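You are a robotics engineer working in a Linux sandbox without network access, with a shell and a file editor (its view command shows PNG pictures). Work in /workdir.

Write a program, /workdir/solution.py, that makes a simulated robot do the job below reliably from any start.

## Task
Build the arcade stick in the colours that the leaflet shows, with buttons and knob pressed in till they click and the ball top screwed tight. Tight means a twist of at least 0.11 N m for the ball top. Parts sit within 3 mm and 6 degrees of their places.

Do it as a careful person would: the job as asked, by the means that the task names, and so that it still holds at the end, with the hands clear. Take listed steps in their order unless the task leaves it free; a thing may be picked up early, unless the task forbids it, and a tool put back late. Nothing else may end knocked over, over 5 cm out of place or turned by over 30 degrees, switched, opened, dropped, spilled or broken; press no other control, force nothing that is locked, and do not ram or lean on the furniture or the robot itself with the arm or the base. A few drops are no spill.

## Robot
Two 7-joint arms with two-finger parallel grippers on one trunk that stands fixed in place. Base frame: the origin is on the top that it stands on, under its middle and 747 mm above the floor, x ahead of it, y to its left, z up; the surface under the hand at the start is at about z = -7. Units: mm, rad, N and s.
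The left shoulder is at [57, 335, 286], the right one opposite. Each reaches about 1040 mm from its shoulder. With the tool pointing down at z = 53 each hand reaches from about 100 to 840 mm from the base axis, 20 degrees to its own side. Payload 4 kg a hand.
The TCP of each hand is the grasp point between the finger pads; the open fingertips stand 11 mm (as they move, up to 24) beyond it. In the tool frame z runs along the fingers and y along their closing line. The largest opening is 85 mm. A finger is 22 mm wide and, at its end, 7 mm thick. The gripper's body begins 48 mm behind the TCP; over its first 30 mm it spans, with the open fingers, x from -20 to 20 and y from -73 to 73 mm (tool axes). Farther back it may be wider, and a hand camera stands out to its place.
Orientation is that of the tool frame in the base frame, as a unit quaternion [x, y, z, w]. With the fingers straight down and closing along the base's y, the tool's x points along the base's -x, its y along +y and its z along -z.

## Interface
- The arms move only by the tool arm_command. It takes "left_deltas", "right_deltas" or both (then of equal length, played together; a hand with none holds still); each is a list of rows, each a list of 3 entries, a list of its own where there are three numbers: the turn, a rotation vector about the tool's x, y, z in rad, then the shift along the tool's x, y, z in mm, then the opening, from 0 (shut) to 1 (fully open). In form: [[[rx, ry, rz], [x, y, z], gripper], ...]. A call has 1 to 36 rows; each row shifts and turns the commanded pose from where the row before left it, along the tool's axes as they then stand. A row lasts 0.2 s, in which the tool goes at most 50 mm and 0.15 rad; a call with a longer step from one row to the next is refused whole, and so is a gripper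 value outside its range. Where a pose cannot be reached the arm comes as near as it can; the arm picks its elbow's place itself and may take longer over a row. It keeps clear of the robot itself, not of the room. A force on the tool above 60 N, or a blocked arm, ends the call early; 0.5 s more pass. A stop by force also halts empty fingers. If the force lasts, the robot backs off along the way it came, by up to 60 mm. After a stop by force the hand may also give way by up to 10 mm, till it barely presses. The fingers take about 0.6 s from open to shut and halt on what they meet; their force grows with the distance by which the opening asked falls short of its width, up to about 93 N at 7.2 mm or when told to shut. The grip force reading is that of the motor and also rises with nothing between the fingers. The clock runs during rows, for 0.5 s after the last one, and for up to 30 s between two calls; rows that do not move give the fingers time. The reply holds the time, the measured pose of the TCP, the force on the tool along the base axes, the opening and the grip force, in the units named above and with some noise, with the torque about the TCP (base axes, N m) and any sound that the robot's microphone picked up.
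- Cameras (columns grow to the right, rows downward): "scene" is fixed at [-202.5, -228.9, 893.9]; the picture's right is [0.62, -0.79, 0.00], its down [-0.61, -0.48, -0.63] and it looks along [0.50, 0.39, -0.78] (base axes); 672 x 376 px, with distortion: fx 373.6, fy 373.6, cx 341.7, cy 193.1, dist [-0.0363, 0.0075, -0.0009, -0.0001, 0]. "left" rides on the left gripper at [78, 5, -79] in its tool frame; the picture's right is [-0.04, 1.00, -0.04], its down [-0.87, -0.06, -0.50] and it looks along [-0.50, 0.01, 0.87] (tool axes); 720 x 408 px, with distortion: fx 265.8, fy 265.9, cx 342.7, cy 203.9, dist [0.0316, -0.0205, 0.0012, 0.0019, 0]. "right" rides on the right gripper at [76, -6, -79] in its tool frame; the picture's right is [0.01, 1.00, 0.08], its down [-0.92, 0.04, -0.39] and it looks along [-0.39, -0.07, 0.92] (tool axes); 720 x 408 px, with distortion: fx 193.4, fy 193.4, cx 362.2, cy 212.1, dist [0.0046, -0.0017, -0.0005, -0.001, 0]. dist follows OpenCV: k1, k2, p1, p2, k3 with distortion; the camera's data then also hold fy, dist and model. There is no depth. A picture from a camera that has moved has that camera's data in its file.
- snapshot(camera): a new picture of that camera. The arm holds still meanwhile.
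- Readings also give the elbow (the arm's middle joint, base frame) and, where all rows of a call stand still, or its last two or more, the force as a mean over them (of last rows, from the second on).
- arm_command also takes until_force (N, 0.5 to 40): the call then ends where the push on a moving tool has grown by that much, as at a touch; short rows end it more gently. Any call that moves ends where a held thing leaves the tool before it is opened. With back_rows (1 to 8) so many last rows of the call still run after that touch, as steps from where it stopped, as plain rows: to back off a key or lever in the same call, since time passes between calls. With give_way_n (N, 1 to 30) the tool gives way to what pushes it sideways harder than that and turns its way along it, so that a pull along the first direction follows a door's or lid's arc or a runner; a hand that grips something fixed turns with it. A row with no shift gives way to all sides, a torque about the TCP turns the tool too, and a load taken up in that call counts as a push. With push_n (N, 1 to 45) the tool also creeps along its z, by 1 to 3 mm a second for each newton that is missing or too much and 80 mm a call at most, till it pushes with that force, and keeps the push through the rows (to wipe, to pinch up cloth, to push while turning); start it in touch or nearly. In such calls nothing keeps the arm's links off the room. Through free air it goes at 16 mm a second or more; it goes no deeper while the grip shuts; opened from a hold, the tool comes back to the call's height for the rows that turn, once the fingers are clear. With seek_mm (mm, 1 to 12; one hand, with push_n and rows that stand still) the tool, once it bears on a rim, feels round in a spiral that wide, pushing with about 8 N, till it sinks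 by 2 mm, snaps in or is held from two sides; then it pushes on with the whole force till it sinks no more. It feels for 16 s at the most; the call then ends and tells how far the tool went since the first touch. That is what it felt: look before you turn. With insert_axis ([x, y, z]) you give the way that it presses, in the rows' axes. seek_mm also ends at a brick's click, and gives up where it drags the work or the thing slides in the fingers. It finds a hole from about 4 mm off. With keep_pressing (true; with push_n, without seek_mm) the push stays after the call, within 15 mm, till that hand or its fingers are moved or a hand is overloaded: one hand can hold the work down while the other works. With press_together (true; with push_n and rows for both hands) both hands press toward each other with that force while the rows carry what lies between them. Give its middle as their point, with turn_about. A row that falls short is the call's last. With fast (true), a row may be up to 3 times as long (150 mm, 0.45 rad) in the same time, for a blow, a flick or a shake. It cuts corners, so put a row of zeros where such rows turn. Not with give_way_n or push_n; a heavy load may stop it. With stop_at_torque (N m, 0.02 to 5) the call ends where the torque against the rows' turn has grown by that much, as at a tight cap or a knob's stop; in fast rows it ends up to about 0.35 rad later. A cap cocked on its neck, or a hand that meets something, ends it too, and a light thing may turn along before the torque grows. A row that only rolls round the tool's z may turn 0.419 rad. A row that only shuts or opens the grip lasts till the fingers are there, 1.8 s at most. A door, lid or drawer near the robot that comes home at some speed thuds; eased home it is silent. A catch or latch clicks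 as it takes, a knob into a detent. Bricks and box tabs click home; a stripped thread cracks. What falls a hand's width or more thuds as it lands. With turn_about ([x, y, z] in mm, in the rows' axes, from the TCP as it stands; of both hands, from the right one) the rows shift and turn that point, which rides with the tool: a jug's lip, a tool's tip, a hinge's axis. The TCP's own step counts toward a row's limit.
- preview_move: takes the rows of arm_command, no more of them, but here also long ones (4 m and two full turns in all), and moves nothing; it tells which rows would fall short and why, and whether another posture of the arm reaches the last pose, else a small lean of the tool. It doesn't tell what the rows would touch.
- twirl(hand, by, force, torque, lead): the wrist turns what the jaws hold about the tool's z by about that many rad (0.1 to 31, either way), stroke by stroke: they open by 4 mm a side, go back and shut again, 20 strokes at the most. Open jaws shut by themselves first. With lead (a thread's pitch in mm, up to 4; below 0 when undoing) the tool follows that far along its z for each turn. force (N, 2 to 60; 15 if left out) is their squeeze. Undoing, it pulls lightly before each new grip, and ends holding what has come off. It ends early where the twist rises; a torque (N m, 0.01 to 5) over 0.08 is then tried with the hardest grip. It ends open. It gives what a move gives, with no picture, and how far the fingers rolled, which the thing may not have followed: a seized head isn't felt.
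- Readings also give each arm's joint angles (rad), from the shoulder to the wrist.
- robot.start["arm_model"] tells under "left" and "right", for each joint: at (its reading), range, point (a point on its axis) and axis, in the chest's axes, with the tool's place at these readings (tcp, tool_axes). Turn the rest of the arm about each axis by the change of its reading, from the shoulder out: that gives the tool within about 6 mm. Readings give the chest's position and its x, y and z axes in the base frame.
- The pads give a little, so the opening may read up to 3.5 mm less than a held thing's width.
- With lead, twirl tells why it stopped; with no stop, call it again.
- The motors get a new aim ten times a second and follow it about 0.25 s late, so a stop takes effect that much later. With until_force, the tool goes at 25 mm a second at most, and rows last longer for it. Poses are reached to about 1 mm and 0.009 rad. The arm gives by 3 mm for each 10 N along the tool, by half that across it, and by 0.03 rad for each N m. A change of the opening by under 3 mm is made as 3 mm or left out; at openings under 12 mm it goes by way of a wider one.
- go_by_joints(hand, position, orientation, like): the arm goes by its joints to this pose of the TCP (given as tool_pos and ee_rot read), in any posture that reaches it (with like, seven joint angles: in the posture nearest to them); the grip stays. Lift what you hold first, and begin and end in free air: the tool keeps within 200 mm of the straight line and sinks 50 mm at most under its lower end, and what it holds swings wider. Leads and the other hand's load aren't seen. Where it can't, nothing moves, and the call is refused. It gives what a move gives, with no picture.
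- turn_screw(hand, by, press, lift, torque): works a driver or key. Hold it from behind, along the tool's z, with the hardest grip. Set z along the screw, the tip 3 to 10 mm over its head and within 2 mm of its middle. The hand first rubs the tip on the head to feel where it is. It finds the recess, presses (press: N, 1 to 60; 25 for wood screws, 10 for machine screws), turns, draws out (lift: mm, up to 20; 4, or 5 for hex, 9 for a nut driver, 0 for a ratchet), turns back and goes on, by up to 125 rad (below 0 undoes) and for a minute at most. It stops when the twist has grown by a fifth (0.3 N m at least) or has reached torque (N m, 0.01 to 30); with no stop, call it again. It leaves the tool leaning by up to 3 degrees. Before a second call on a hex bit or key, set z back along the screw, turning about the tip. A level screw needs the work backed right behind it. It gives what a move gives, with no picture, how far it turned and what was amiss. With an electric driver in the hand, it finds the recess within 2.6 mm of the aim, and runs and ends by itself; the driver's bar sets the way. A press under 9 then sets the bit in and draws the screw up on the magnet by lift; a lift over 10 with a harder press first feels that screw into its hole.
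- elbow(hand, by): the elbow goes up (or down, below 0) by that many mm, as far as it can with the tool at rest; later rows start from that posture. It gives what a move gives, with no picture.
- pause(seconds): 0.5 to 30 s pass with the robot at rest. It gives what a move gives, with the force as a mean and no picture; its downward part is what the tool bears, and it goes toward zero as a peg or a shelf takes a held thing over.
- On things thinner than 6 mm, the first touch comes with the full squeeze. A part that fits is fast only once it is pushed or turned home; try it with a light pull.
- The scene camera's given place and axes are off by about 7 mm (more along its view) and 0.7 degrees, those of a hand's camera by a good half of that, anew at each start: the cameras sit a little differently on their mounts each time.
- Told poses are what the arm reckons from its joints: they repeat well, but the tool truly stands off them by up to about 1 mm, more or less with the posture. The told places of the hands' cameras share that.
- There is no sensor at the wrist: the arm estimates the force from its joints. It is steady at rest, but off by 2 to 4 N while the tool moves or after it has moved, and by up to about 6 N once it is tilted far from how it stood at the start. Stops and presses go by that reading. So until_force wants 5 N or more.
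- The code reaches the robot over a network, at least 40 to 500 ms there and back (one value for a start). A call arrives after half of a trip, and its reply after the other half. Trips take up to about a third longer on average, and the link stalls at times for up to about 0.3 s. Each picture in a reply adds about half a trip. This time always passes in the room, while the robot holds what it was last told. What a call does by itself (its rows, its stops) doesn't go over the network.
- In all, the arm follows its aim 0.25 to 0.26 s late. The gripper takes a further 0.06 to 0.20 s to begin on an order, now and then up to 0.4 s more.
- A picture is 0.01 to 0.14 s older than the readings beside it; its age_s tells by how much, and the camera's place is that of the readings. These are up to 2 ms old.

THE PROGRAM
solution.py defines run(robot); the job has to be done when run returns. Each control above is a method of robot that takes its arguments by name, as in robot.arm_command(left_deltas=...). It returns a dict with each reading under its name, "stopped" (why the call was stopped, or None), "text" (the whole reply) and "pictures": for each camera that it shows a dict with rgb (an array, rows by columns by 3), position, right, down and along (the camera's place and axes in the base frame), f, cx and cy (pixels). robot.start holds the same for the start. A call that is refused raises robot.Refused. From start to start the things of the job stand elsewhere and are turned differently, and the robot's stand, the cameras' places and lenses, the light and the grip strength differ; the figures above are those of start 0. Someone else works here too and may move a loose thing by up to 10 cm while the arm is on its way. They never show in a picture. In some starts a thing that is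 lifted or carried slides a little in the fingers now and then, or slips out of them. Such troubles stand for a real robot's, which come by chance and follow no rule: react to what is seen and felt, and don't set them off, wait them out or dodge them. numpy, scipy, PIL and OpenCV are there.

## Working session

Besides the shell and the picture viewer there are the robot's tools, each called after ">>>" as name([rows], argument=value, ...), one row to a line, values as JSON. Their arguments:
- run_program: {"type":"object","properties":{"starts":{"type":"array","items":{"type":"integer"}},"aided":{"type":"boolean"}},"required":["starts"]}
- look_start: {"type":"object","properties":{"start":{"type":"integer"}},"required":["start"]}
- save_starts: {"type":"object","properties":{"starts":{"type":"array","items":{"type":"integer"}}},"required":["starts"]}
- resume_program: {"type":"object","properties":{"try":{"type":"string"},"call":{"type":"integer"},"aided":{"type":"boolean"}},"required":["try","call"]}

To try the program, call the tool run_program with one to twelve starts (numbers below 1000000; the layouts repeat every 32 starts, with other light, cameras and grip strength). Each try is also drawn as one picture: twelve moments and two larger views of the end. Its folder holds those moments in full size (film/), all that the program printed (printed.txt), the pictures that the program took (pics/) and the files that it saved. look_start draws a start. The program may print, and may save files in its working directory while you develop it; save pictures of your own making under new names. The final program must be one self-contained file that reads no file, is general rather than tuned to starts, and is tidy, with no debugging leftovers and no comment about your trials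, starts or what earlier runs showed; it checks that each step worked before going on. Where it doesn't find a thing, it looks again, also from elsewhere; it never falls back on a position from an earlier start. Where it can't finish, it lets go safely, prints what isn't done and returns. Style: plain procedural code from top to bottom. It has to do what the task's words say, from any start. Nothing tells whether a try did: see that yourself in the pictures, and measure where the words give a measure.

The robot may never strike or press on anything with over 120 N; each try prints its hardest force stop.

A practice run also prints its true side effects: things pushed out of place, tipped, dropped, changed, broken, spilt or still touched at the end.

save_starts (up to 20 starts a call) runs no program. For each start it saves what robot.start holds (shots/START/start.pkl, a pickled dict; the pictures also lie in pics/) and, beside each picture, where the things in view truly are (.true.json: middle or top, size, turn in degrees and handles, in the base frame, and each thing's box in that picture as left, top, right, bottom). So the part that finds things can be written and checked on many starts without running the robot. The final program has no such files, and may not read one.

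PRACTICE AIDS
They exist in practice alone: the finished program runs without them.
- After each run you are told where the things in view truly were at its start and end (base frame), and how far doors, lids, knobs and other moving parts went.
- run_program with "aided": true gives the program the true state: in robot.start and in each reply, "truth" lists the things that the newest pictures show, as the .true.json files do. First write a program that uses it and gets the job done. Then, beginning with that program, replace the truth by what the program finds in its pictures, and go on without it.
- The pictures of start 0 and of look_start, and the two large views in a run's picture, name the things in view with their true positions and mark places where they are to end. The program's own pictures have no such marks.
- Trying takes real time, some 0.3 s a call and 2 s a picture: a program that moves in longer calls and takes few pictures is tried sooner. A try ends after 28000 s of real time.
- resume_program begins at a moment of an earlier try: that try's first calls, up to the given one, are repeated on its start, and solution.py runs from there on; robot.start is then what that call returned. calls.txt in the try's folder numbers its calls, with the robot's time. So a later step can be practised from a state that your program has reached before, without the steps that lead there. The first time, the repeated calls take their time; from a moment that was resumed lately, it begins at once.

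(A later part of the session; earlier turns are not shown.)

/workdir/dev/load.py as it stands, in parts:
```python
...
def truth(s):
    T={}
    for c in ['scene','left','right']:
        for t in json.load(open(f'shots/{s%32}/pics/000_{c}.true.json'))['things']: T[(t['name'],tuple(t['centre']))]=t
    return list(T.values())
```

View /workdir/dev/a.png

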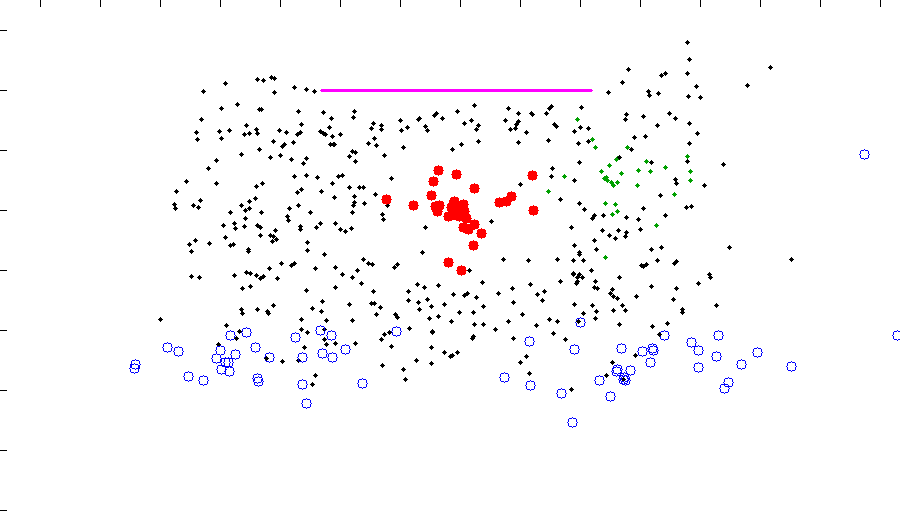

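```bash
cd /workdir && ls && wc -l src/*.py dev/*.py
```

```text
dev
pics
runs
shots
solution.py
src
start0
   45 src/10_kit.py
  158 src/20_geometry.py
   97 src/30_case.py
   69 src/40_leaflet.py
   97 dev/base.py
    9 dev/exp_lib.py
    6 dev/exp_tail.py
   30 dev/load.py
   46 dev/measure_case.py
   21 dev/measure_parts.py
   20 dev/survey.py
  598 total
```

```bash
cd /workdir && cat src/10_kit.py src/20_geometry.py
```

```text
"""Builds the arcade stick as its leaflet shows it.

Lengths are in mm, angles in rad, and places in the base frame unless a name says otherwise.
The kit's measures are nominal: its true scale is measured on the case.
"""
import cv2
import numpy as np
from scipy.optimize import least_squares, minimize
from scipy.spatial.transform import Rotation

HANDS = ("left", "right")
UP = np.array([0.0, 0.0, 1.0])

# The case in its own frame: from the middle of the panel, x to the player's right, y away from the player.
CASE_HALF = np.array([145.5, 98.0])
CASE_HEIGHT = 50.0
PANEL_THICKNESS = 2.4
HOLES = np.array([[-62.5 + 35 * i, 67] for i in range(6)]
                 + [[-4.5 + 37 * i, y - drop] for drop in (0, 39) for i, y in enumerate((1, 15, 15, 9))])
HOLE_RADII = np.array([12.0] * 6 + [14.9] * 8)
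POST = np.array([-114.7, 67.0])
SHAFT = np.array([-92.5, -19.0])
POST_HEIGHT, SHAFT_HEIGHT, COLLAR_RADIUS = 13.0, 41.0, 11.0

# Every loose part is round. Its profile lists (radius, height) from the foot up.
PROFILES = {
    "large": [(14.3, 0), (14.5, 20), (16.5, 20), (16.5, 21.5), (15.5, 23), (12.5, 23), (12.5, 26.5), (6, 28)],
    "small": [(11.3, 0), (11.5, 18), (13.5, 18), (13.5, 19.3), (12.5, 20.5), (9.5, 20.5), (9.5, 23.5), (5, 25)],
    "knob": [(11, 0), (11, 17), (10, 18)],
    "sleeve": [(6.7, 0), (6.7, 29)],
    "washer": [(19, 0), (19, 2)],
    "ball": [(17.5 * np.sin(a), 16 - 17.5 * np.cos(a)) for a in np.linspace(0.417, 3.1, 16)],
}
HUES = {"red": 356, "orange": 24, "yellow": 47, "green": 130, "blue": 215, "pink": 330}
SHAPES_BY_COLOUR = {"red": ["large"], "yellow": ["large"], "green": ["large"], "blue": ["large"], "orange": ["small"],
                    "pink": ["ball"], "black": ["small", "sleeve", "washer"], "grey": ["knob"]}
RACK_HEIGHT, WASHER_PERCH = 8.0, 20.0

# The leaflet, from its lower edge under the drawing "from above": to the reader's right and up the board.
LEAFLET_LEAN = np.radians(27)
LEAFLET_SPAN = (-332.0, 118.0)
DRAWING_MIDDLE = np.array([0.0, 50.0])
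DRAWING_SCALE = 0.365


# ---------------------------------------------------------------- geometry and pictures

def about_z(angle):
    c, s = np.cos(angle), np.sin(angle)
    return np.array([[c, -s, 0], [s, c, 0], [0, 0, 1]])


def about_y(angle):
    c, s = np.cos(angle), np.sin(angle)
    return np.array([[c, 0, s], [0, 1, 0], [-s, 0, c]])


def wrap(angle):
    return (angle + np.pi) % (2 * np.pi) - np.pi


def length(vectors):
    return np.linalg.norm(vectors, axis=-1)


def unit(vectors):
    return vectors / (length(vectors)[..., None] + 1e-12)


def circle(count):
    angles = np.linspace(0, 2 * np.pi, count, endpoint=False)
    return np.c_[np.cos(angles), np.sin(angles)]


def grid(*ranges):
    """All combinations of the given coordinates; the last axis runs over the coordinates."""
    return np.stack(np.meshgrid(*ranges, indexing="ij"), axis=-1)


def tool_axes(heading, pitch=0.0):
    """The tool pointing down with its camera toward heading, the fingers then tipped that way by pitch."""
    return about_z(heading) @ np.diag([1.0, -1.0, -1.0]) @ about_y(pitch)


def tool_pose(readings, hand):
    return np.array(readings[hand + "_tool_pos"]), Rotation.from_quat(readings[hand + "_ee_rot"]).as_matrix()


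def tip_reach(opening):
    """How far the fingertips stand beyond the TCP."""
    return min(24.0, np.sqrt(57.2 ** 2 - (opening / 2 - 4.9) ** 2) - 32)


def gripper_boxes(opening):
    """The fingers, their links and the gripper's body as (x range, y range, z range) in the tool frame."""
    half, tip = opening / 2, tip_reach(opening)
    boxes = []
    for side in (-1, 1):
        boxes += [((-11, 11), (side * half, side * (half + 7.5)), (tip - 8, tip)),
                  ((-11, 11), (side * half, side * (half + 13)), (tip - 38, tip - 8)),
                  ((-19, 19), (side * (half - 4), side * (half + 32)), (-50, tip - 38))]
    return boxes + [((-20, 20), (-73, 73), (-90, -45)), ((-38, 38), (-42, 42), (-145, -58))]


def make_view(picture, readings, hand):
    """A picture with what is needed to measure in it; hand is None for the fixed camera."""
    rgb = picture["rgb"].astype(np.float32)
    smooth = cv2.GaussianBlur(rgb, (0, 0), 0.7)
    dx, dy = (cv2.Scharr(smooth, -1, *order) / 32 for order in ((1, 0), (0, 1)))
    view = {"hand": hand, "rgb": smooth, "pale": rgb.min(axis=2),
            "slopes": np.dstack([(dx * dx).sum(2), (dx * dy).sum(2), (dy * dy).sum(2)]),
            "focal": np.array([picture["f"], picture.get("fy", picture["f"])]),
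            "middle": np.array([picture["cx"], picture["cy"]]), "dist": picture.get("dist", np.zeros(5)),
            "eye": np.array(picture["position"], float),
            "axes": np.array([picture["right"], picture["down"], picture["along"]], float),
            "clear": np.pad(np.ones((rgb.shape[0] - 4, rgb.shape[1] - 4), np.uint8), 2)}
    view["told"] = (view["eye"], view["axes"])
    if hand:
        view["tool"] = tool_pose(readings, hand)
        for box in gripper_boxes(readings[hand + "_width"]):
            points = grid(*(np.linspace(*span, 5) for span in box))
            view["clear"] = blank_out(view, view["clear"], view["tool"][0] + points @ view["tool"][1].T)
    return view


def trimmed(view, trim):
    """The view with its camera shifted (mm) and turned (mrad) on its mount, in tool axes."""
    eye, axes = view["told"]
    tool = view["tool"][1]
    turn = Rotation.from_rotvec(tool @ trim[3:] / 1000).as_matrix()
    return dict(view, eye=eye + tool @ trim[:3], axes=axes @ turn.T)


def project(view, points):
    """The pixels of points; what lies outside the field of view lands far outside the picture."""
    local = (points - view["eye"]) @ view["axes"].T
    depth = np.maximum(local[..., 2], 1e-3)
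    x, y = local[..., 0] / depth, local[..., 1] / depth
    shrink = np.minimum(1, 20 / (np.hypot(x, y) + 1e-9))
    x, y = x * shrink, y * shrink
    k1, k2, p1, p2, k3 = view["dist"]
    r2 = np.minimum(x * x + y * y, 2.6)
    bulge = 1 + r2 * (k1 + r2 * (k2 + r2 * k3))
    bent = np.stack([x * bulge + 2 * p1 * x * y + p2 * (r2 + 2 * x * x),
                     y * bulge + 2 * p2 * x * y + p1 * (r2 + 2 * y * y)], axis=-1)
    return bent * view["focal"] + view["middle"]


def sample(image, pixels):
    """The image's values at an array of pixels, zero outside it."""
    spots = pixels.reshape(-1, pixels.shape[-2], 2).astype(np.float32)
    return cv2.remap(image, spots, None, cv2.INTER_LINEAR).reshape(pixels.shape[:-1] + image.shape[2:])


def in_sight(view, pixels):
    """Which pixels are neither hidden by the hand nor in the far corners of the lens."""
    return (sample(view["clear"], pixels) > 0) & (length((pixels - view["middle"]) / view["focal"]) < 1.45)


def blank_out(view, mask, points):
    """The mask without what a convex body through these points hides."""
    points = points.reshape(-1, 3)
    points = points[(points - view["eye"]) @ view["axes"][2] > 5]
    mask = mask.copy()
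    if len(points) > 2:
        cv2.fillConvexPoly(mask, cv2.convexHull(project(view, points).round().astype(np.int32)), 0)
    return mask


def level_grid(view, height, step):
    """Points of a level plane around what the view looks at."""
    middle = view["eye"] + view["axes"][2] * 250
    offsets = np.arange(-520, 520, step)
    return grid(middle[0] + offsets, middle[1] + offsets, [height])[:, :, 0]


def peaks(response, size, floor, count):
    """The indices of the highest local maxima."""
    spots = np.argwhere((response == cv2.dilate(response, np.ones((size, size), np.uint8))) & (response > floor))
    return tuple(spots[np.argsort(-response[tuple(spots.T)])[:count]].T)


def outward_normals(pixels):
    """The normals of closed outlines, whose points run along the last axis but one."""
    along = np.roll(pixels, 1, axis=-2) - np.roll(pixels, -1, axis=-2)
    normals = unit(along[..., ::-1] * [1, -1])
    away = pixels - pixels.mean(axis=-2, keepdims=True)
    return normals * np.sign((normals * away).sum(axis=(-1, -2), keepdims=True))


def nearest_edges(image, pixels, normals, reach):
    """The offset and strength of the best edge along each normal; in a grey image it has to brighten outward."""
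    steps = np.arange(-reach - 1.5, reach + 1.51, 0.25)
    values = sample(image, pixels[:, None] + steps[:, None] * normals[:, None])
    rise = values[:, 4:] - values[:, :-4]
    rise = length(rise) if rise.ndim == 3 else rise
    steps = steps[2:-2]
    best = (rise * np.exp(-0.5 * (steps / (reach + 1)) ** 2)).argmax(axis=1)
    strength = rise[np.arange(len(best)), best]
    weight = np.maximum(rise - 0.7 * strength[:, None], 1e-9) * (abs(steps - steps[best, None]) < 1.3)
    return (weight * steps).sum(axis=1) / weight.sum(axis=1), strength
```

```bash
cd /workdir && cat src/30_case.py src/40_leaflet.py dev/load.py
```

```text
# ---------------------------------------------------------------- seeing the case

def on_case(case, spots, heights=0.0):
    """Nominal places on the case in the base frame; case is (x, y, z of the panel, yaw, scale)."""
    spots = np.asarray(spots, float)
    local = np.concatenate([spots, np.broadcast_to(heights, spots.shape[:-1])[..., None]], axis=-1)
    return case[:3] + case[4] * local @ about_z(case[3]).T


def spot_case(view, height):
    """A rough pose of the case from the pattern of its holes or buttons, or None."""
    plane = level_grid(view, height, 2.0)
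    pixels = project(view, plane)
    pale = np.log(sample(view["pale"], pixels) + 15)
    around = cv2.morphologyEx(pale, cv2.MORPH_CLOSE, cv2.getStructuringElement(cv2.MORPH_ELLIPSE, (23, 23)))
    dark = np.clip(around - pale, 0, 0.6) * in_sight(view, pixels)
    blobs = cv2.GaussianBlur(dark, (0, 0), 3.5) - cv2.GaussianBlur(dark, (0, 0), 6)
    found = plane[peaks(blobs, 11, 0.06, 70)] @ [1, 1j, 0]
    model = np.vstack([HOLES, SHAFT]) @ [1, 1j]
    best_score, best = 7.5, None
    for a, b in ((0, 3), (2, 5), (6, 9), (10, 13), (1, 10), (4, 13)):
        factors = (found[None] - found[:, None]) / (model[b] - model[a])
        for i, j in np.argwhere((abs(factors) > 0.85) & (abs(factors) < 1.15)):
            origin = found[i] - factors[i, j] * model[a]
            misses = abs((origin + factors[i, j] * model)[:, None] - found).min(axis=1)
            score = np.exp(-(misses / 5) ** 2).sum()
            if score > best_score:
                best_score = score
                best = np.array([origin.real, origin.imag, height, np.angle(factors[i, j]), abs(factors[i, j])])
    return best


def panel_rings(case, eye, built):
    """The round edges on the panel as seen from eye, in the case's frame: spots and heights by ring and point."""
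    rings = []
    for index, (hole, radius) in enumerate(zip(HOLES, HOLE_RADII)):
        rings.append((*hole, radius + 1.5, 0.5, 2.0) if index in built else (*hole, radius, 0, -PANEL_THICKNESS))
    rings.append((*SHAFT, 19, 0, 2) if "washer" in built else (*SHAFT, COLLAR_RADIUS, 0, 0))
    rings = np.array(rings)
    spots = rings[:, None, :2] + rings[:, None, 2:3] * circle(24)
    eye_spot = ((eye - case[:3]) @ about_z(case[3]))[:2] / case[4]
    far = ((spots - eye_spot) * circle(24)).sum(axis=-1) > 0
    return spots, np.where(far, rings[:, 4:5], rings[:, 3:4])


def panel_edges(view, case, built, reach):
    """Matches between the panel's round edges and the picture: spots, heights, pixels and normals."""
    spots, heights = panel_rings(case, view["eye"], built)
    pixels = project(view, on_case(case, spots, heights))
    normals = outward_normals(pixels).reshape(-1, 2)
    pixels = pixels.reshape(-1, 2)
    pixels_per_mm = view["focal"][0] / length(case[:3] - view["eye"])
    offsets, strength = nearest_edges(view["pale"], pixels, normals, max(1.5, reach * pixels_per_mm))
    pixels = pixels + offsets[:, None] * normals
    good = (strength > 8) & in_sight(view, pixels + 3 * normals) & in_sight(view, pixels - 3 * normals)
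    return spots.reshape(-1, 2)[good], heights.ravel()[good], pixels[good], normals[good]


def panel_misfit(view, case, edges):
    spots, heights, pixels, normals = edges
    return ((project(view, on_case(case, spots, heights)) - pixels) * normals).sum(axis=1)


def track_case(view, case, built, free=(0, 1, 3)):
    """The case's pose refined in one view, or None if the picture does not bear it out."""
    change = np.eye(5)[list(free)] * [1, 1, 1, 0.01, 0.01]
    for reach in (6, 3, 1.5):
        edges = panel_edges(view, case, built, reach)
        if len(edges[0]) < 30:
            return None
        fit = least_squares(lambda x: np.r_[panel_misfit(view, case + x @ change, edges), 0.05 * x],
                            np.zeros(len(free)), loss="cauchy", f_scale=0.3 * reach)
        case = case + fit.x @ change
    expected = in_sight(view, project(view, on_case(case, *panel_rings(case, view["eye"], built)))).sum()
    return case if (abs(fit.fun) < 1.2).sum() > 0.5 * expected else None


def calibrate(views, case, trims, built, panel_height=None):
    """Fits the case's pose and scale and both cameras' trims to all views that show the case."""
    sightings = []
    for view in views:
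        view = trimmed(view, trims[view["hand"]])
        seen = track_case(view, case, built, free=(0, 1, 2, 3))
        if seen is not None:
            sightings.append((view, panel_edges(view, seen, built, 1.5)))

    def misfit(x):
        trim, swell = dict(zip(HANDS, x[5:17].reshape(2, 6))), dict(zip(HANDS, x[17:]))
        errors = np.concatenate([[]] + [panel_misfit(trimmed(view, trim[view["hand"]]), x[:5], edges)
                                        + swell[view["hand"]] for view, edges in sightings])
        felt = 0.0 if panel_height is None else 30 * (x[2] - panel_height)
        return np.r_[errors / (1 + (errors / 0.5) ** 2) ** 0.4, x[5:17] * np.tile([0.5] * 3 + [0.25] * 3, 2), felt]

    x = least_squares(misfit, np.r_[case, trims["left"], trims["right"], 0, 0], x_scale="jac").x
    return x[:5], dict(zip(HANDS, x[5:17].reshape(2, 6)))


# ---------------------------------------------------------------- seeing the leaflet

def on_leaflet(leaflet, spots):
    """Nominal places on the leaflet in the base frame; leaflet is (x, y, z of the table, reader's heading, scale)."""
    leaflet = np.asarray(leaflet)[..., None, :]
    c, s = np.cos(leaflet[..., 3]), np.sin(leaflet[..., 3])
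    right, back, up = spots[:, 0], spots[:, 1] * np.sin(LEAFLET_LEAN), spots[:, 1] * np.cos(LEAFLET_LEAN)
    return leaflet[..., :3] + leaflet[..., 4:] * np.stack([c * back + s * right, s * back - c * right, up + 0 * c], -1)


def drawing_pattern(step, blur):
    """Spots in and around the drawing "from above", and how pale and how colourful each is whatever the hues."""
    spots = grid(np.arange(-102, 102.1, step), np.arange(-42, 42.1, step)).reshape(-1, 2)
    discs = np.vstack([HOLES, SHAFT]) * DRAWING_SCALE
    off_discs = length(spots[:, None] - discs) - (np.r_[HOLE_RADII, 16] + 1.5) * DRAWING_SCALE
    off_panel = (abs(spots) - CASE_HALF * DRAWING_SCALE).max(axis=1)
    pale = np.tanh(off_panel / blur) + 0.6 * np.tanh(off_discs.min(axis=1) / blur)
    return spots + DRAWING_MIDDLE, pale, -np.tanh(off_discs[:, 6:].min(axis=1) / blur)


def correlation(first, second, seen):
    """The correlation along the last axis over what is seen, marked down where much is hidden."""
    share = seen.mean(axis=-1, keepdims=True) + 1e-9
    a, b = ((values - (values * seen).mean(axis=-1, keepdims=True) / share) * seen for values in (first, second))
    spread = np.sqrt(((a * a).mean(axis=-1) + 1e-4) * ((b * b).mean(axis=-1) + 1e-4))
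    return (a * b).mean(axis=-1) / spread * np.minimum(1, share[..., 0] / 0.8)


def drawing_match(view, leaflet, pattern):
    """How well the picture shows the drawing, for one pose of the leaflet or an array of poses."""
    spots, pale, colourful = pattern
    pixels = project(view, on_leaflet(leaflet, spots))
    seen = in_sight(view, pixels)
    rgb = np.log(sample(view["rgb"], pixels) + 30)
    tint = rgb - rgb.mean(axis=-1, keepdims=True)
    tint = length(tint - np.median(tint, axis=-2, keepdims=True))
    return (correlation(rgb.min(axis=-1), pale, seen) + correlation(tint, colourful, seen)) / 2


def refine_leaflet(views, leaflet, blur):
    """The pose near the given one that matches all the views best, and its match."""
    pattern = drawing_pattern(blur + 1, blur)
    steps = np.eye(5)[[0, 1, 3, 4]] * [5, 5, 0, 0.1, 0.05]

    def cost(x):
        pose = leaflet + x @ steps
        return (pose[4] - 1) ** 2 - np.mean([drawing_match(view, pose, pattern) for view in views])

    fit = minimize(cost, np.zeros(4), method="Nelder-Mead",
                   options={"initial_simplex": np.vstack([np.zeros(4), np.eye(4)]), "xatol": 0.1, "fatol": 1e-3})
    return leaflet + fit.x @ steps, -fit.fun


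def spot_leaflet(view, table):
    """The likeliest pose of the leaflet in one view, and its match."""
    poses = grid(np.arange(250, 850, 12), np.arange(-650, 650, 16), [table], np.radians(np.arange(-60, 61, 20)), [1])
    poses = poses[:, :, 0, :, 0]
    toward = poses[..., :2] - view["eye"][:2]
    facing = toward[..., 0] * np.cos(poses[..., 3]) + toward[..., 1] * np.sin(poses[..., 3]) > 0
    usable = facing & in_sight(view, project(view, on_leaflet(poses, DRAWING_MIDDLE[None])[..., 0, :]))
    matches = np.zeros(usable.shape, np.float32)
    if usable.any():
        matches[usable] = drawing_match(view, poses[usable], drawing_pattern(14, 8))
    fits = [refine_leaflet([view], poses[i, j, matches[i, j].argmax()], 4)
            for i, j in zip(*peaks(matches.max(axis=2), 5, 0.3, 12))]
    fits = [refine_leaflet([view], pose, 2) for pose, _ in sorted(fits, key=lambda fit: -fit[1])[:3]]
    return max(fits, key=lambda fit: fit[1], default=(None, 0.0))


import glob,pickle,json,time,sys,os
os.chdir('/workdir')
for _f in sorted(glob.glob('/workdir/src/[0-9]*.py')): exec(compile(open(_f).read(),_f,'exec'))
np.set_printoptions(precision=2,suppress=True,linewidth=170)
def sheet(ims,k,name='/workdir/dev/a.png'):
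    ims=[np.clip(i,0,255).astype(np.uint8) for i in ims]
    while len(ims)%k: ims.append(ims[0]*0)
    cv2.imwrite(name,np.vstack([np.hstack(ims[i:i+k]) for i in range(0,len(ims),k)])[:,:,::-1])
def label(im,t,y=12):
    im=np.ascontiguousarray(np.clip(im,0,255).astype(np.uint8));cv2.putText(im,str(t),(2,y),0,0.38,(0,0,0),3);cv2.putText(im,str(t),(2,y),0,0.38,(255,255,0),1);return im
def crop(v,c,half=35,n=200,pts=None):
    c=np.array(c,float);D=length(c-v['eye']);d=unit(c-v['eye']);r=unit(np.cross(d,UP));u=np.cross(r,d)
    a,b=np.meshgrid(np.linspace(-half,half,n),np.linspace(half,-half,n))
    im=sample(v['rgb'],project(v,c+a[...,None]*r+b[...,None]*u)).astype(np.uint8)
    if pts is not None:
        for q in pts.reshape(-1,3)-v['eye']:
            x,y=round((n-1)/2*(1+q@r/(q@d)*D/half)),round((n-1)/2*(1-q@u/(q@d)*D/half))
            if 0<=x<n and 0<=y<n: im[y,x]=(0,255,255)
    return im
def old_view(p,w=85):
    h=p['hand'];t,R=p['tool']
    return make_view(p,{h+'_tool_pos':t,h+'_ee_rot':Rotation.from_matrix(R).as_quat(),h+'_width':w},h)
def start_views(s):
    st=pickle.load(open(f'shots/{s}/start.pkl','rb'))
    return [make_view(st['pictures'][h],st,h if h!='scene' else None) for h in ['left','right','scene']]
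def truth(s):
    T={}
    for c in ['scene','left','right']:
        for t in json.load(open(f'shots/{s%32}/pics/000_{c}.true.json'))['things']: T[(t['name'],tuple(t['centre']))]=t
    return list(T.values())
```

```bash
cd /workdir && cat dev/base.py dev/exp_lib.py dev/exp_tail.py dev/survey.py; ls runs; ls dev
```

```text
import numpy as np, cv2, pickle, time
from scipy.spatial.transform import Rotation as Rot

def cam_K(p):
    return np.array([[p['f'],0,p['cx']],[0,p.get('fy',p['f']),p['cy']],[0,0,1.]]), np.array(p.get('dist',np.zeros(5)),float)
def cam_R(p):
    return np.array([p['right'],p['down'],p['along']],float)
def rays(p,uv):
    K,d=cam_K(p)
    n=cv2.undistortPoints(np.array(uv,float).reshape(-1,1,2),K,d).reshape(-1,2)
    return np.c_[n,np.ones(len(n))]@cam_R(p)
def on_plane(p,uv,z):
    r=rays(p,uv); c=np.array(p['position'],float)
    return c+r*((z-c[2])/r[:,2])[:,None]
def project(p,P):
    K,d=cam_K(p)
    q=(np.array(P,float).reshape(-1,3)-p['position'])@cam_R(p).T
    return cv2.projectPoints(q,np.zeros(3),np.zeros(3),K,d)[0].reshape(-1,2)
DOWN=np.diag([-1.,1,-1])
def ori(yaw=0,pitch=0):
    return Rot.from_euler('z',yaw).as_matrix()@Rot.from_euler('y',-pitch).as_matrix()@DOWN
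def pose(r,h):
    return np.array(r[h+'_tool_pos'],float),Rot.from_quat(r[h+'_ee_rot']).as_matrix()
def rows_to(p0,R0,p1,R1,g,step=45,astep=0.14):
    rv=Rot.from_matrix(R0.T@R1).as_rotvec()
    n=int(max(1,np.ceil(np.linalg.norm(p1-p0)/step),np.ceil(np.linalg.norm(rv)/astep)))
    out=[];R=R0
    for i in range(n):
        out.append([list(map(float,rv/n)),list(map(float,R.T@(p1-p0)/n)),float(g)])
        R=R@Rot.from_rotvec(rv/n).as_matrix()
    return out
S={}
def go(robot,h,p,R=None,g=1.0,step=45,extra=0,**kw):
    p0,R0=pose(S['r'],h)
    if R is None: R=R0
    rows=rows_to(p0,R0,np.array(p,float),R,g,step)+[[[0,0,0],[0,0,0],g]]*extra
    for i in range(0,len(rows),36):
        S['r']=robot.arm_command(**{h+'_deltas':rows[i:i+36]},**kw)
    p1,R1=pose(S['r'],h)
    print(h,'->',np.round(p,1),'got',p1,'aerr',np.round(Rot.from_matrix(R.T@R1).as_rotvec(),3),'F',S['r'][h+'_force'],'w',S['r'][h+'_width'],S['r']['stopped'],'t',S['r']['t'])
    return S['r']
np.set_printoptions(precision=2,suppress=True,linewidth=170)
UP,FORE,HAND=420.8,314.4,309.5
SH={'left':np.array([60,330,285.9]),'right':np.array([60,-330,285.9])}
SG={'left':np.array([-1,1,1,1,1,1,1.]),'right':np.array([1,1,-1,1,-1,1,-1.])}
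LO=np.array([-3.054,-2.199,-3.054,0.035,-3.054,-2.042,-3.054]);HI=np.array([3.054,2.199,3.054,2.53,3.054,2.042,3.054])
def Rz(a): c,s=np.cos(a),np.sin(a); return np.array([[c,-s,0],[s,c,0],[0,0,1]])
def Ry(a): c,s=np.cos(a),np.sin(a); return np.array([[c,0,s],[0,1,0],[-s,0,c]])
def wrap(a): return (a+np.pi)%(2*np.pi)-np.pi
def ik(h,p,R,q3=0.):
    w=np.array(p)-HAND*R[:,2]-SH[h]
    c=(w@w-UP**2-FORE**2)/(2*UP*FORE)
    if abs(c)>1: return None
    q4=np.arccos(c)
    v=np.array([FORE*np.sin(q4)*np.cos(q3),FORE*np.sin(q4)*np.sin(q3),UP+FORE*c])
    rho=np.hypot(w[0],w[1])
    if rho<=abs(v[1]): return None
    q1=np.arctan2(w[1],w[0])-np.arcsin(v[1]/rho)
    q2=np.arctan2(np.sqrt(rho**2-v[1]**2),w[2])-np.arctan2(v[0],v[2])
    M=(Rz(q1)@Ry(q2)@Rz(q3)@Ry(q4)).T@R@Rz(np.pi)
    q5=np.arctan2(M[1,2],M[0,2]);q6=np.arccos(np.clip(M[2,2],-1,1))
    if abs(q5)>np.pi/2+0.3: q5=wrap(q5+np.pi);q6=-q6
    N=(Rz(q5)@Ry(q6)).T@M
    q=np.array([q1,q2,q3,q4,q5,q6,np.arctan2(N[1,0],N[0,0])])*SG[h]
    return q if np.all(q>LO)and np.all(q<HI) else None
def goj(robot,h,p,R):
    q=ik(h,p,R)
    if q is None: print('NO IK',h,p); return None
    t=time.time()
    try:
        S['r']=robot.go_by_joints(hand=h,position=[float(x) for x in p],orientation=Rot.from_matrix(R).as_quat().tolist(),like=q.tolist())
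    except robot.Refused as e:
        print('refused',h,p,e); return None
    p1,R1=pose(S['r'],h)
    print('J',h,np.round(p,1),'err',p1-p,Rot.from_matrix(R.T@R1).as_rotvec()*1000,'dq',np.array(S['r'][h+'_joint angles'])-q,S['r']['stopped'],'t',S['r']['t'],'real',round(time.time()-t,1))
    return S['r']
PICS=[]
def snap(robot,h,tag=''):
    r=robot.snapshot(camera=h);p=r['pictures'][h]
    if h!='scene': p['tool']=pose(S['r'],h)
    p['tag']=tag;p['hand']=h;p['truth']=r.get('truth');PICS.append(p)
    pickle.dump(PICS,open('pics.pkl','wb'))
    return p
def extra(r):
    return [l for l in r['text'].split('\n') if not l.startswith(('left_','right_','chest','t:','truth'))]
def crop(p,c,half=35,n=260):
    c=np.array(c,float);d=c-p['position'];d/=np.linalg.norm(d)
    r=np.cross(d,[0,0,1]);r/=np.linalg.norm(r);u=np.cross(r,d)
    a,b=np.meshgrid(np.linspace(-half,half,n),np.linspace(half,-half,n))
    uv=project(p,c+a[...,None]*r+b[...,None]*u).reshape(n,n,2).astype(np.float32)
    return cv2.remap(p['rgb'],uv[...,0],uv[...,1],cv2.INTER_CUBIC)
def sheet(ims,k,name='/workdir/dev/a.png'):
    ims=list(ims)
    while len(ims)%k: ims.append(ims[0]*0)
    cv2.imwrite(name,np.vstack([np.hstack(ims[i:i+k]) for i in range(0,len(ims),k)])[:,:,::-1])
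def label(im,t):
    im=np.ascontiguousarray(im);cv2.putText(im,str(t),(3,14),0,0.45,(0,0,0),3);cv2.putText(im,str(t),(3,14),0,0.45,(255,255,0),1);return im
def cs(x,y): return np.r_[[345,179]+Rz(np.radians(-92.512))[:2,:2]@[x,y],0]
def ex(r): return [l[:230] for l in extra(r) if 'joints allow' not in l and 'changed by as much' not in l]
def rel(robot,h,d,w,n=1,still=0,**k):
    p,R=pose(S['r'],h)
    rows=[[[0,0,0],(R.T@np.array(d,float)/n).tolist(),w/85]]*n+[[[0,0,0],[0,0,0],w/85]]*still
    S['r']=robot.arm_command(**{h+'_deltas':rows},**k);return pose(S['r'],h)[0]
def to(robot,h,p,w,step=40,**k):
    d=np.array(p,float)-pose(S['r'],h)[0]
    return rel(robot,h,d,w,int(np.linalg.norm(d)//step+1),**k)
_run=run
def run(robot):
    import contextlib,traceback
    with open('log.txt','w') as f, contextlib.redirect_stdout(f):
        try: _run(robot)
        except Exception: traceback.print_exc(file=f)
import pickle, json, numpy as np, cv2
ims=[]
for s in range(32):
    st=pickle.load(open(f'shots/{s}/start.pkl','rb'))
    things={}
    for c in ['scene','left','right']:
        for t in json.load(open(f'shots/{s}/pics/000_{c}.true.json'))['things']:
            things[(t['name'],tuple(t['centre']))]=t
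    print('== start',s,'L',st['left_tool_pos'],'R',st['right_tool_pos'],'n',len(things), 'scene',st['pictures']['scene']['position'], [round(st['pictures'][c]['f']) for c in ['scene','left','right']])
    for t in things.values():
        if 'button' not in t['name'] or t['tilt']!=0:
            print('   ',t['name'],t['centre'],t['size'],t['yaw'],t['tilt'],t['foot_top_z'], {k:v for k,v in t.items() if k not in('name','centre','size','yaw','tilt','foot_top_z','box')})
    from collections import Counter
    print('   ',dict(Counter(t['name'].replace(' button','') for t in things.values() if 'button' in t['name'])), set(tuple(t['size']) for t in things.values() if 'button' in t['name']))
    im=st['pictures']['scene']['rgb'].copy()
    cv2.putText(im,str(s),(5,25),0,0.9,(255,0,0),2)
    ims.append(im)
for k in range(0,32,8):
    g=np.vstack([np.hstack(ims[k+2*i:k+2*i+2]) for i in range(4)])
    cv2.imwrite(f'dev/scenes{k}.png',g[:,:,::-1])
002_start1
004_start0
005_start0
006_start0
007_start0
008_start33
009_start0
009_start12
009_start15
009_start2
009_start25
009_start9
a.png
b.png
base.py
c.png
cal0.pkl
cal_0.pkl
cal_12.pkl
cal_15.pkl
cal_2.pkl
cal_25.pkl
cal_9.pkl
exp_lib.py
exp_tail.py
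leaf.pkl
load.py
measure_case.py
measure_parts.py
scenes0.png
scenes16.png
scenes24.png
scenes8.png
survey.py
x0.npy
```

View /workdir/start0/pics/000_scene.png

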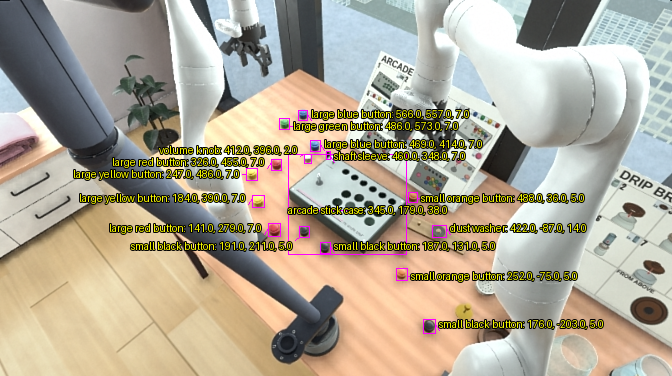

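```bash
cd /workdir && python3 -c "
exec(open('dev/load.py').read())
for t in truth(0): print(t)
st=pickle.load(open('shots/0/start.pkl','rb'))
print(st.keys()); print(st['arm_model'])
" | cut -c1-420
```

```text
{'name': 'arcade stick case', 'centre': [345.0, 179.0, 38.0], 'size': [291.0, 196.0, 91.0], 'yaw': -92.0, 'tilt': 0, 'foot_top_z': [-7.0, 84.0], 'box': [389, 87, 603, 217]}
{'name': 'shaft sleeve', 'centre': [460.0, 348.0, 7.0], 'size': [14.0, 14.0, 29.0], 'yaw': 178.0, 'tilt': 0, 'foot_top_z': [-7.0, 22.0], 'box': [540, 213, 555, 221]}
{'name': 'dust washer', 'centre': [422.0, -87.0, 14.0], 'size': [38.0, 38.0, 2.0], 'yaw': 97.0, 'tilt': 0, 'foot_top_z': [13.0, 15.0], 'box': [324, 182, 343, 200]}
{'name': 'large red button', 'centre': [326.0, 455.0, 7.0], 'size': [33.0, 33.0, 28.0], 'yaw': -59.0, 'tilt': 0, 'foot_top_z': [-7.0, 21.0], 'box': [621, 137, 657, 158]}
{'name': 'large yellow button', 'centre': [247.0, 486.0, 7.0], 'size': [33.0, 33.0, 28.0], 'yaw': -147.0, 'tilt': 0, 'foot_top_z': [-7.0, 21.0], 'box': [667, 81, 710, 107]}
{'name': 'large blue button', 'centre': [469.0, 414.0, 7.0], 'size': [33.0, 33.0, 28.0], 'yaw': 171.0, 'tilt': 0, 'foot_top_z': [-7.0, 21.0], 'box': [563, 212, 590, 230]}
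{'name': 'large blue button', 'centre': [566.0, 557.0, 7.0], 'size': [33.0, 33.0, 28.0], 'yaw': 108.0, 'tilt': 0, 'foot_top_z': [-7.0, 21.0], 'box': [613, 254, 641, 272]}
{'name': 'large green button', 'centre': [486.0, 573.0, 7.0], 'size': [33.0, 33.0, 28.0], 'yaw': 93.0, 'tilt': 0, 'foot_top_z': [-7.0, 21.0], 'box': [641, 223, 674, 241]}
{'name': 'large yellow button', 'centre': [184.0, 390.0, 7.0], 'size': [33.0, 33.0, 28.0], 'yaw': -71.0, 'tilt': 0, 'foot_top_z': [-7.0, 21.0], 'box': [625, 28, 668, 60]}
{'name': 'large red button', 'centre': [141.0, 279.0, 7.0], 'size': [33.0, 33.0, 28.0], 'yaw': -173.0, 'tilt': 0, 'foot_top_z': [-7.0, 21.0], 'box': [560, -5, 598, 26]}
{'name': 'small orange button', 'centre': [252.0, -75.0, 5.0], 'size': [27.0, 27.0, 25.0], 'yaw': -45.0, 'tilt': 0, 'foot_top_z': [-7.0, 18.0], 'box': [328, 89, 344, 107]}
{'name': 'small black button', 'centre': [191.0, 211.0, 5.0], 'size': [27.0, 27.0, 25.0], 'yaw': -130.0, 'tilt': 0, 'foot_top_z': [-7.0, 18.0], 'box': [504, 40, 530, 65]}
{'name': 'small black button', 'centre': [187.0, 131.0, 5.0], 'size': [27.0, 27.0, 25.0], 'yaw': 173.0, 'tilt': 0, 'foot_top_z': [-7.0, 18.0], 'box': [454, 37, 476, 62]}
{'name': 'small black button', 'centre': [176.0, -203.0, 5.0], 'size': [27.0, 27.0, 25.0], 'yaw': -54.0, 'tilt': 0, 'foot_top_z': [-7.0, 18.0], 'box': [248, 33, 269, 57]}
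{'name': 'small orange button', 'centre': [488.0, 36.0, 5.0], 'size': [27.0, 27.0, 25.0], 'yaw': 177.0, 'tilt': 0, 'foot_top_z': [-7.0, 18.0], 'box': [384, 214, 397, 227]}
{'name': 'volume knob', 'centre': [412.0, 396.0, 2.0], 'size': [22.0, 22.0, 18.0], 'yaw': -134.0, 'tilt': 0, 'foot_top_z': [-7.0, 11.0], 'box': [568, 187, 589, 200]}
dict_keys(['stopped', 'text', 't', 'left_tool_pos', 'left_ee_rot', 'left_force', 'left_wrist_torque', 'left_width', 'left_finger_force', 'left_joint angles', 'left_elbow', 'right_tool_pos', 'right_ee_rot', 'right_force', 'right_wrist_torque', 'right_width', 'right_finger_force', 'right_joint angles', 'right_elbow', 'chest position', 'chest axes', 'pictures', 'arm_model'])
{'left': {'at': [-0.54245, 0.43127, 0.16947, 1.51407, -0.07837, 1.20166, -2.41972], 'range': [[-3.05433, 3.05433], [-2.19911, 2.19911], [-3.05433, 3.05433], [0.03491, 2.53073], [-3.05433, 3.05433], [-2.04204, 2.04204], [-3.05433, 3.05433]], 'point': [[60.0, 330.0, -128.3], [57.2, 334.6, 0.0], [129.3, 385.5, 191.1], [208.7, 426.0, 381.8], [358.4, 550.0, 306.3], [432.6, 615.3, 268.2], [433.1, 614.9, 100.8]], 'axis': [[
```

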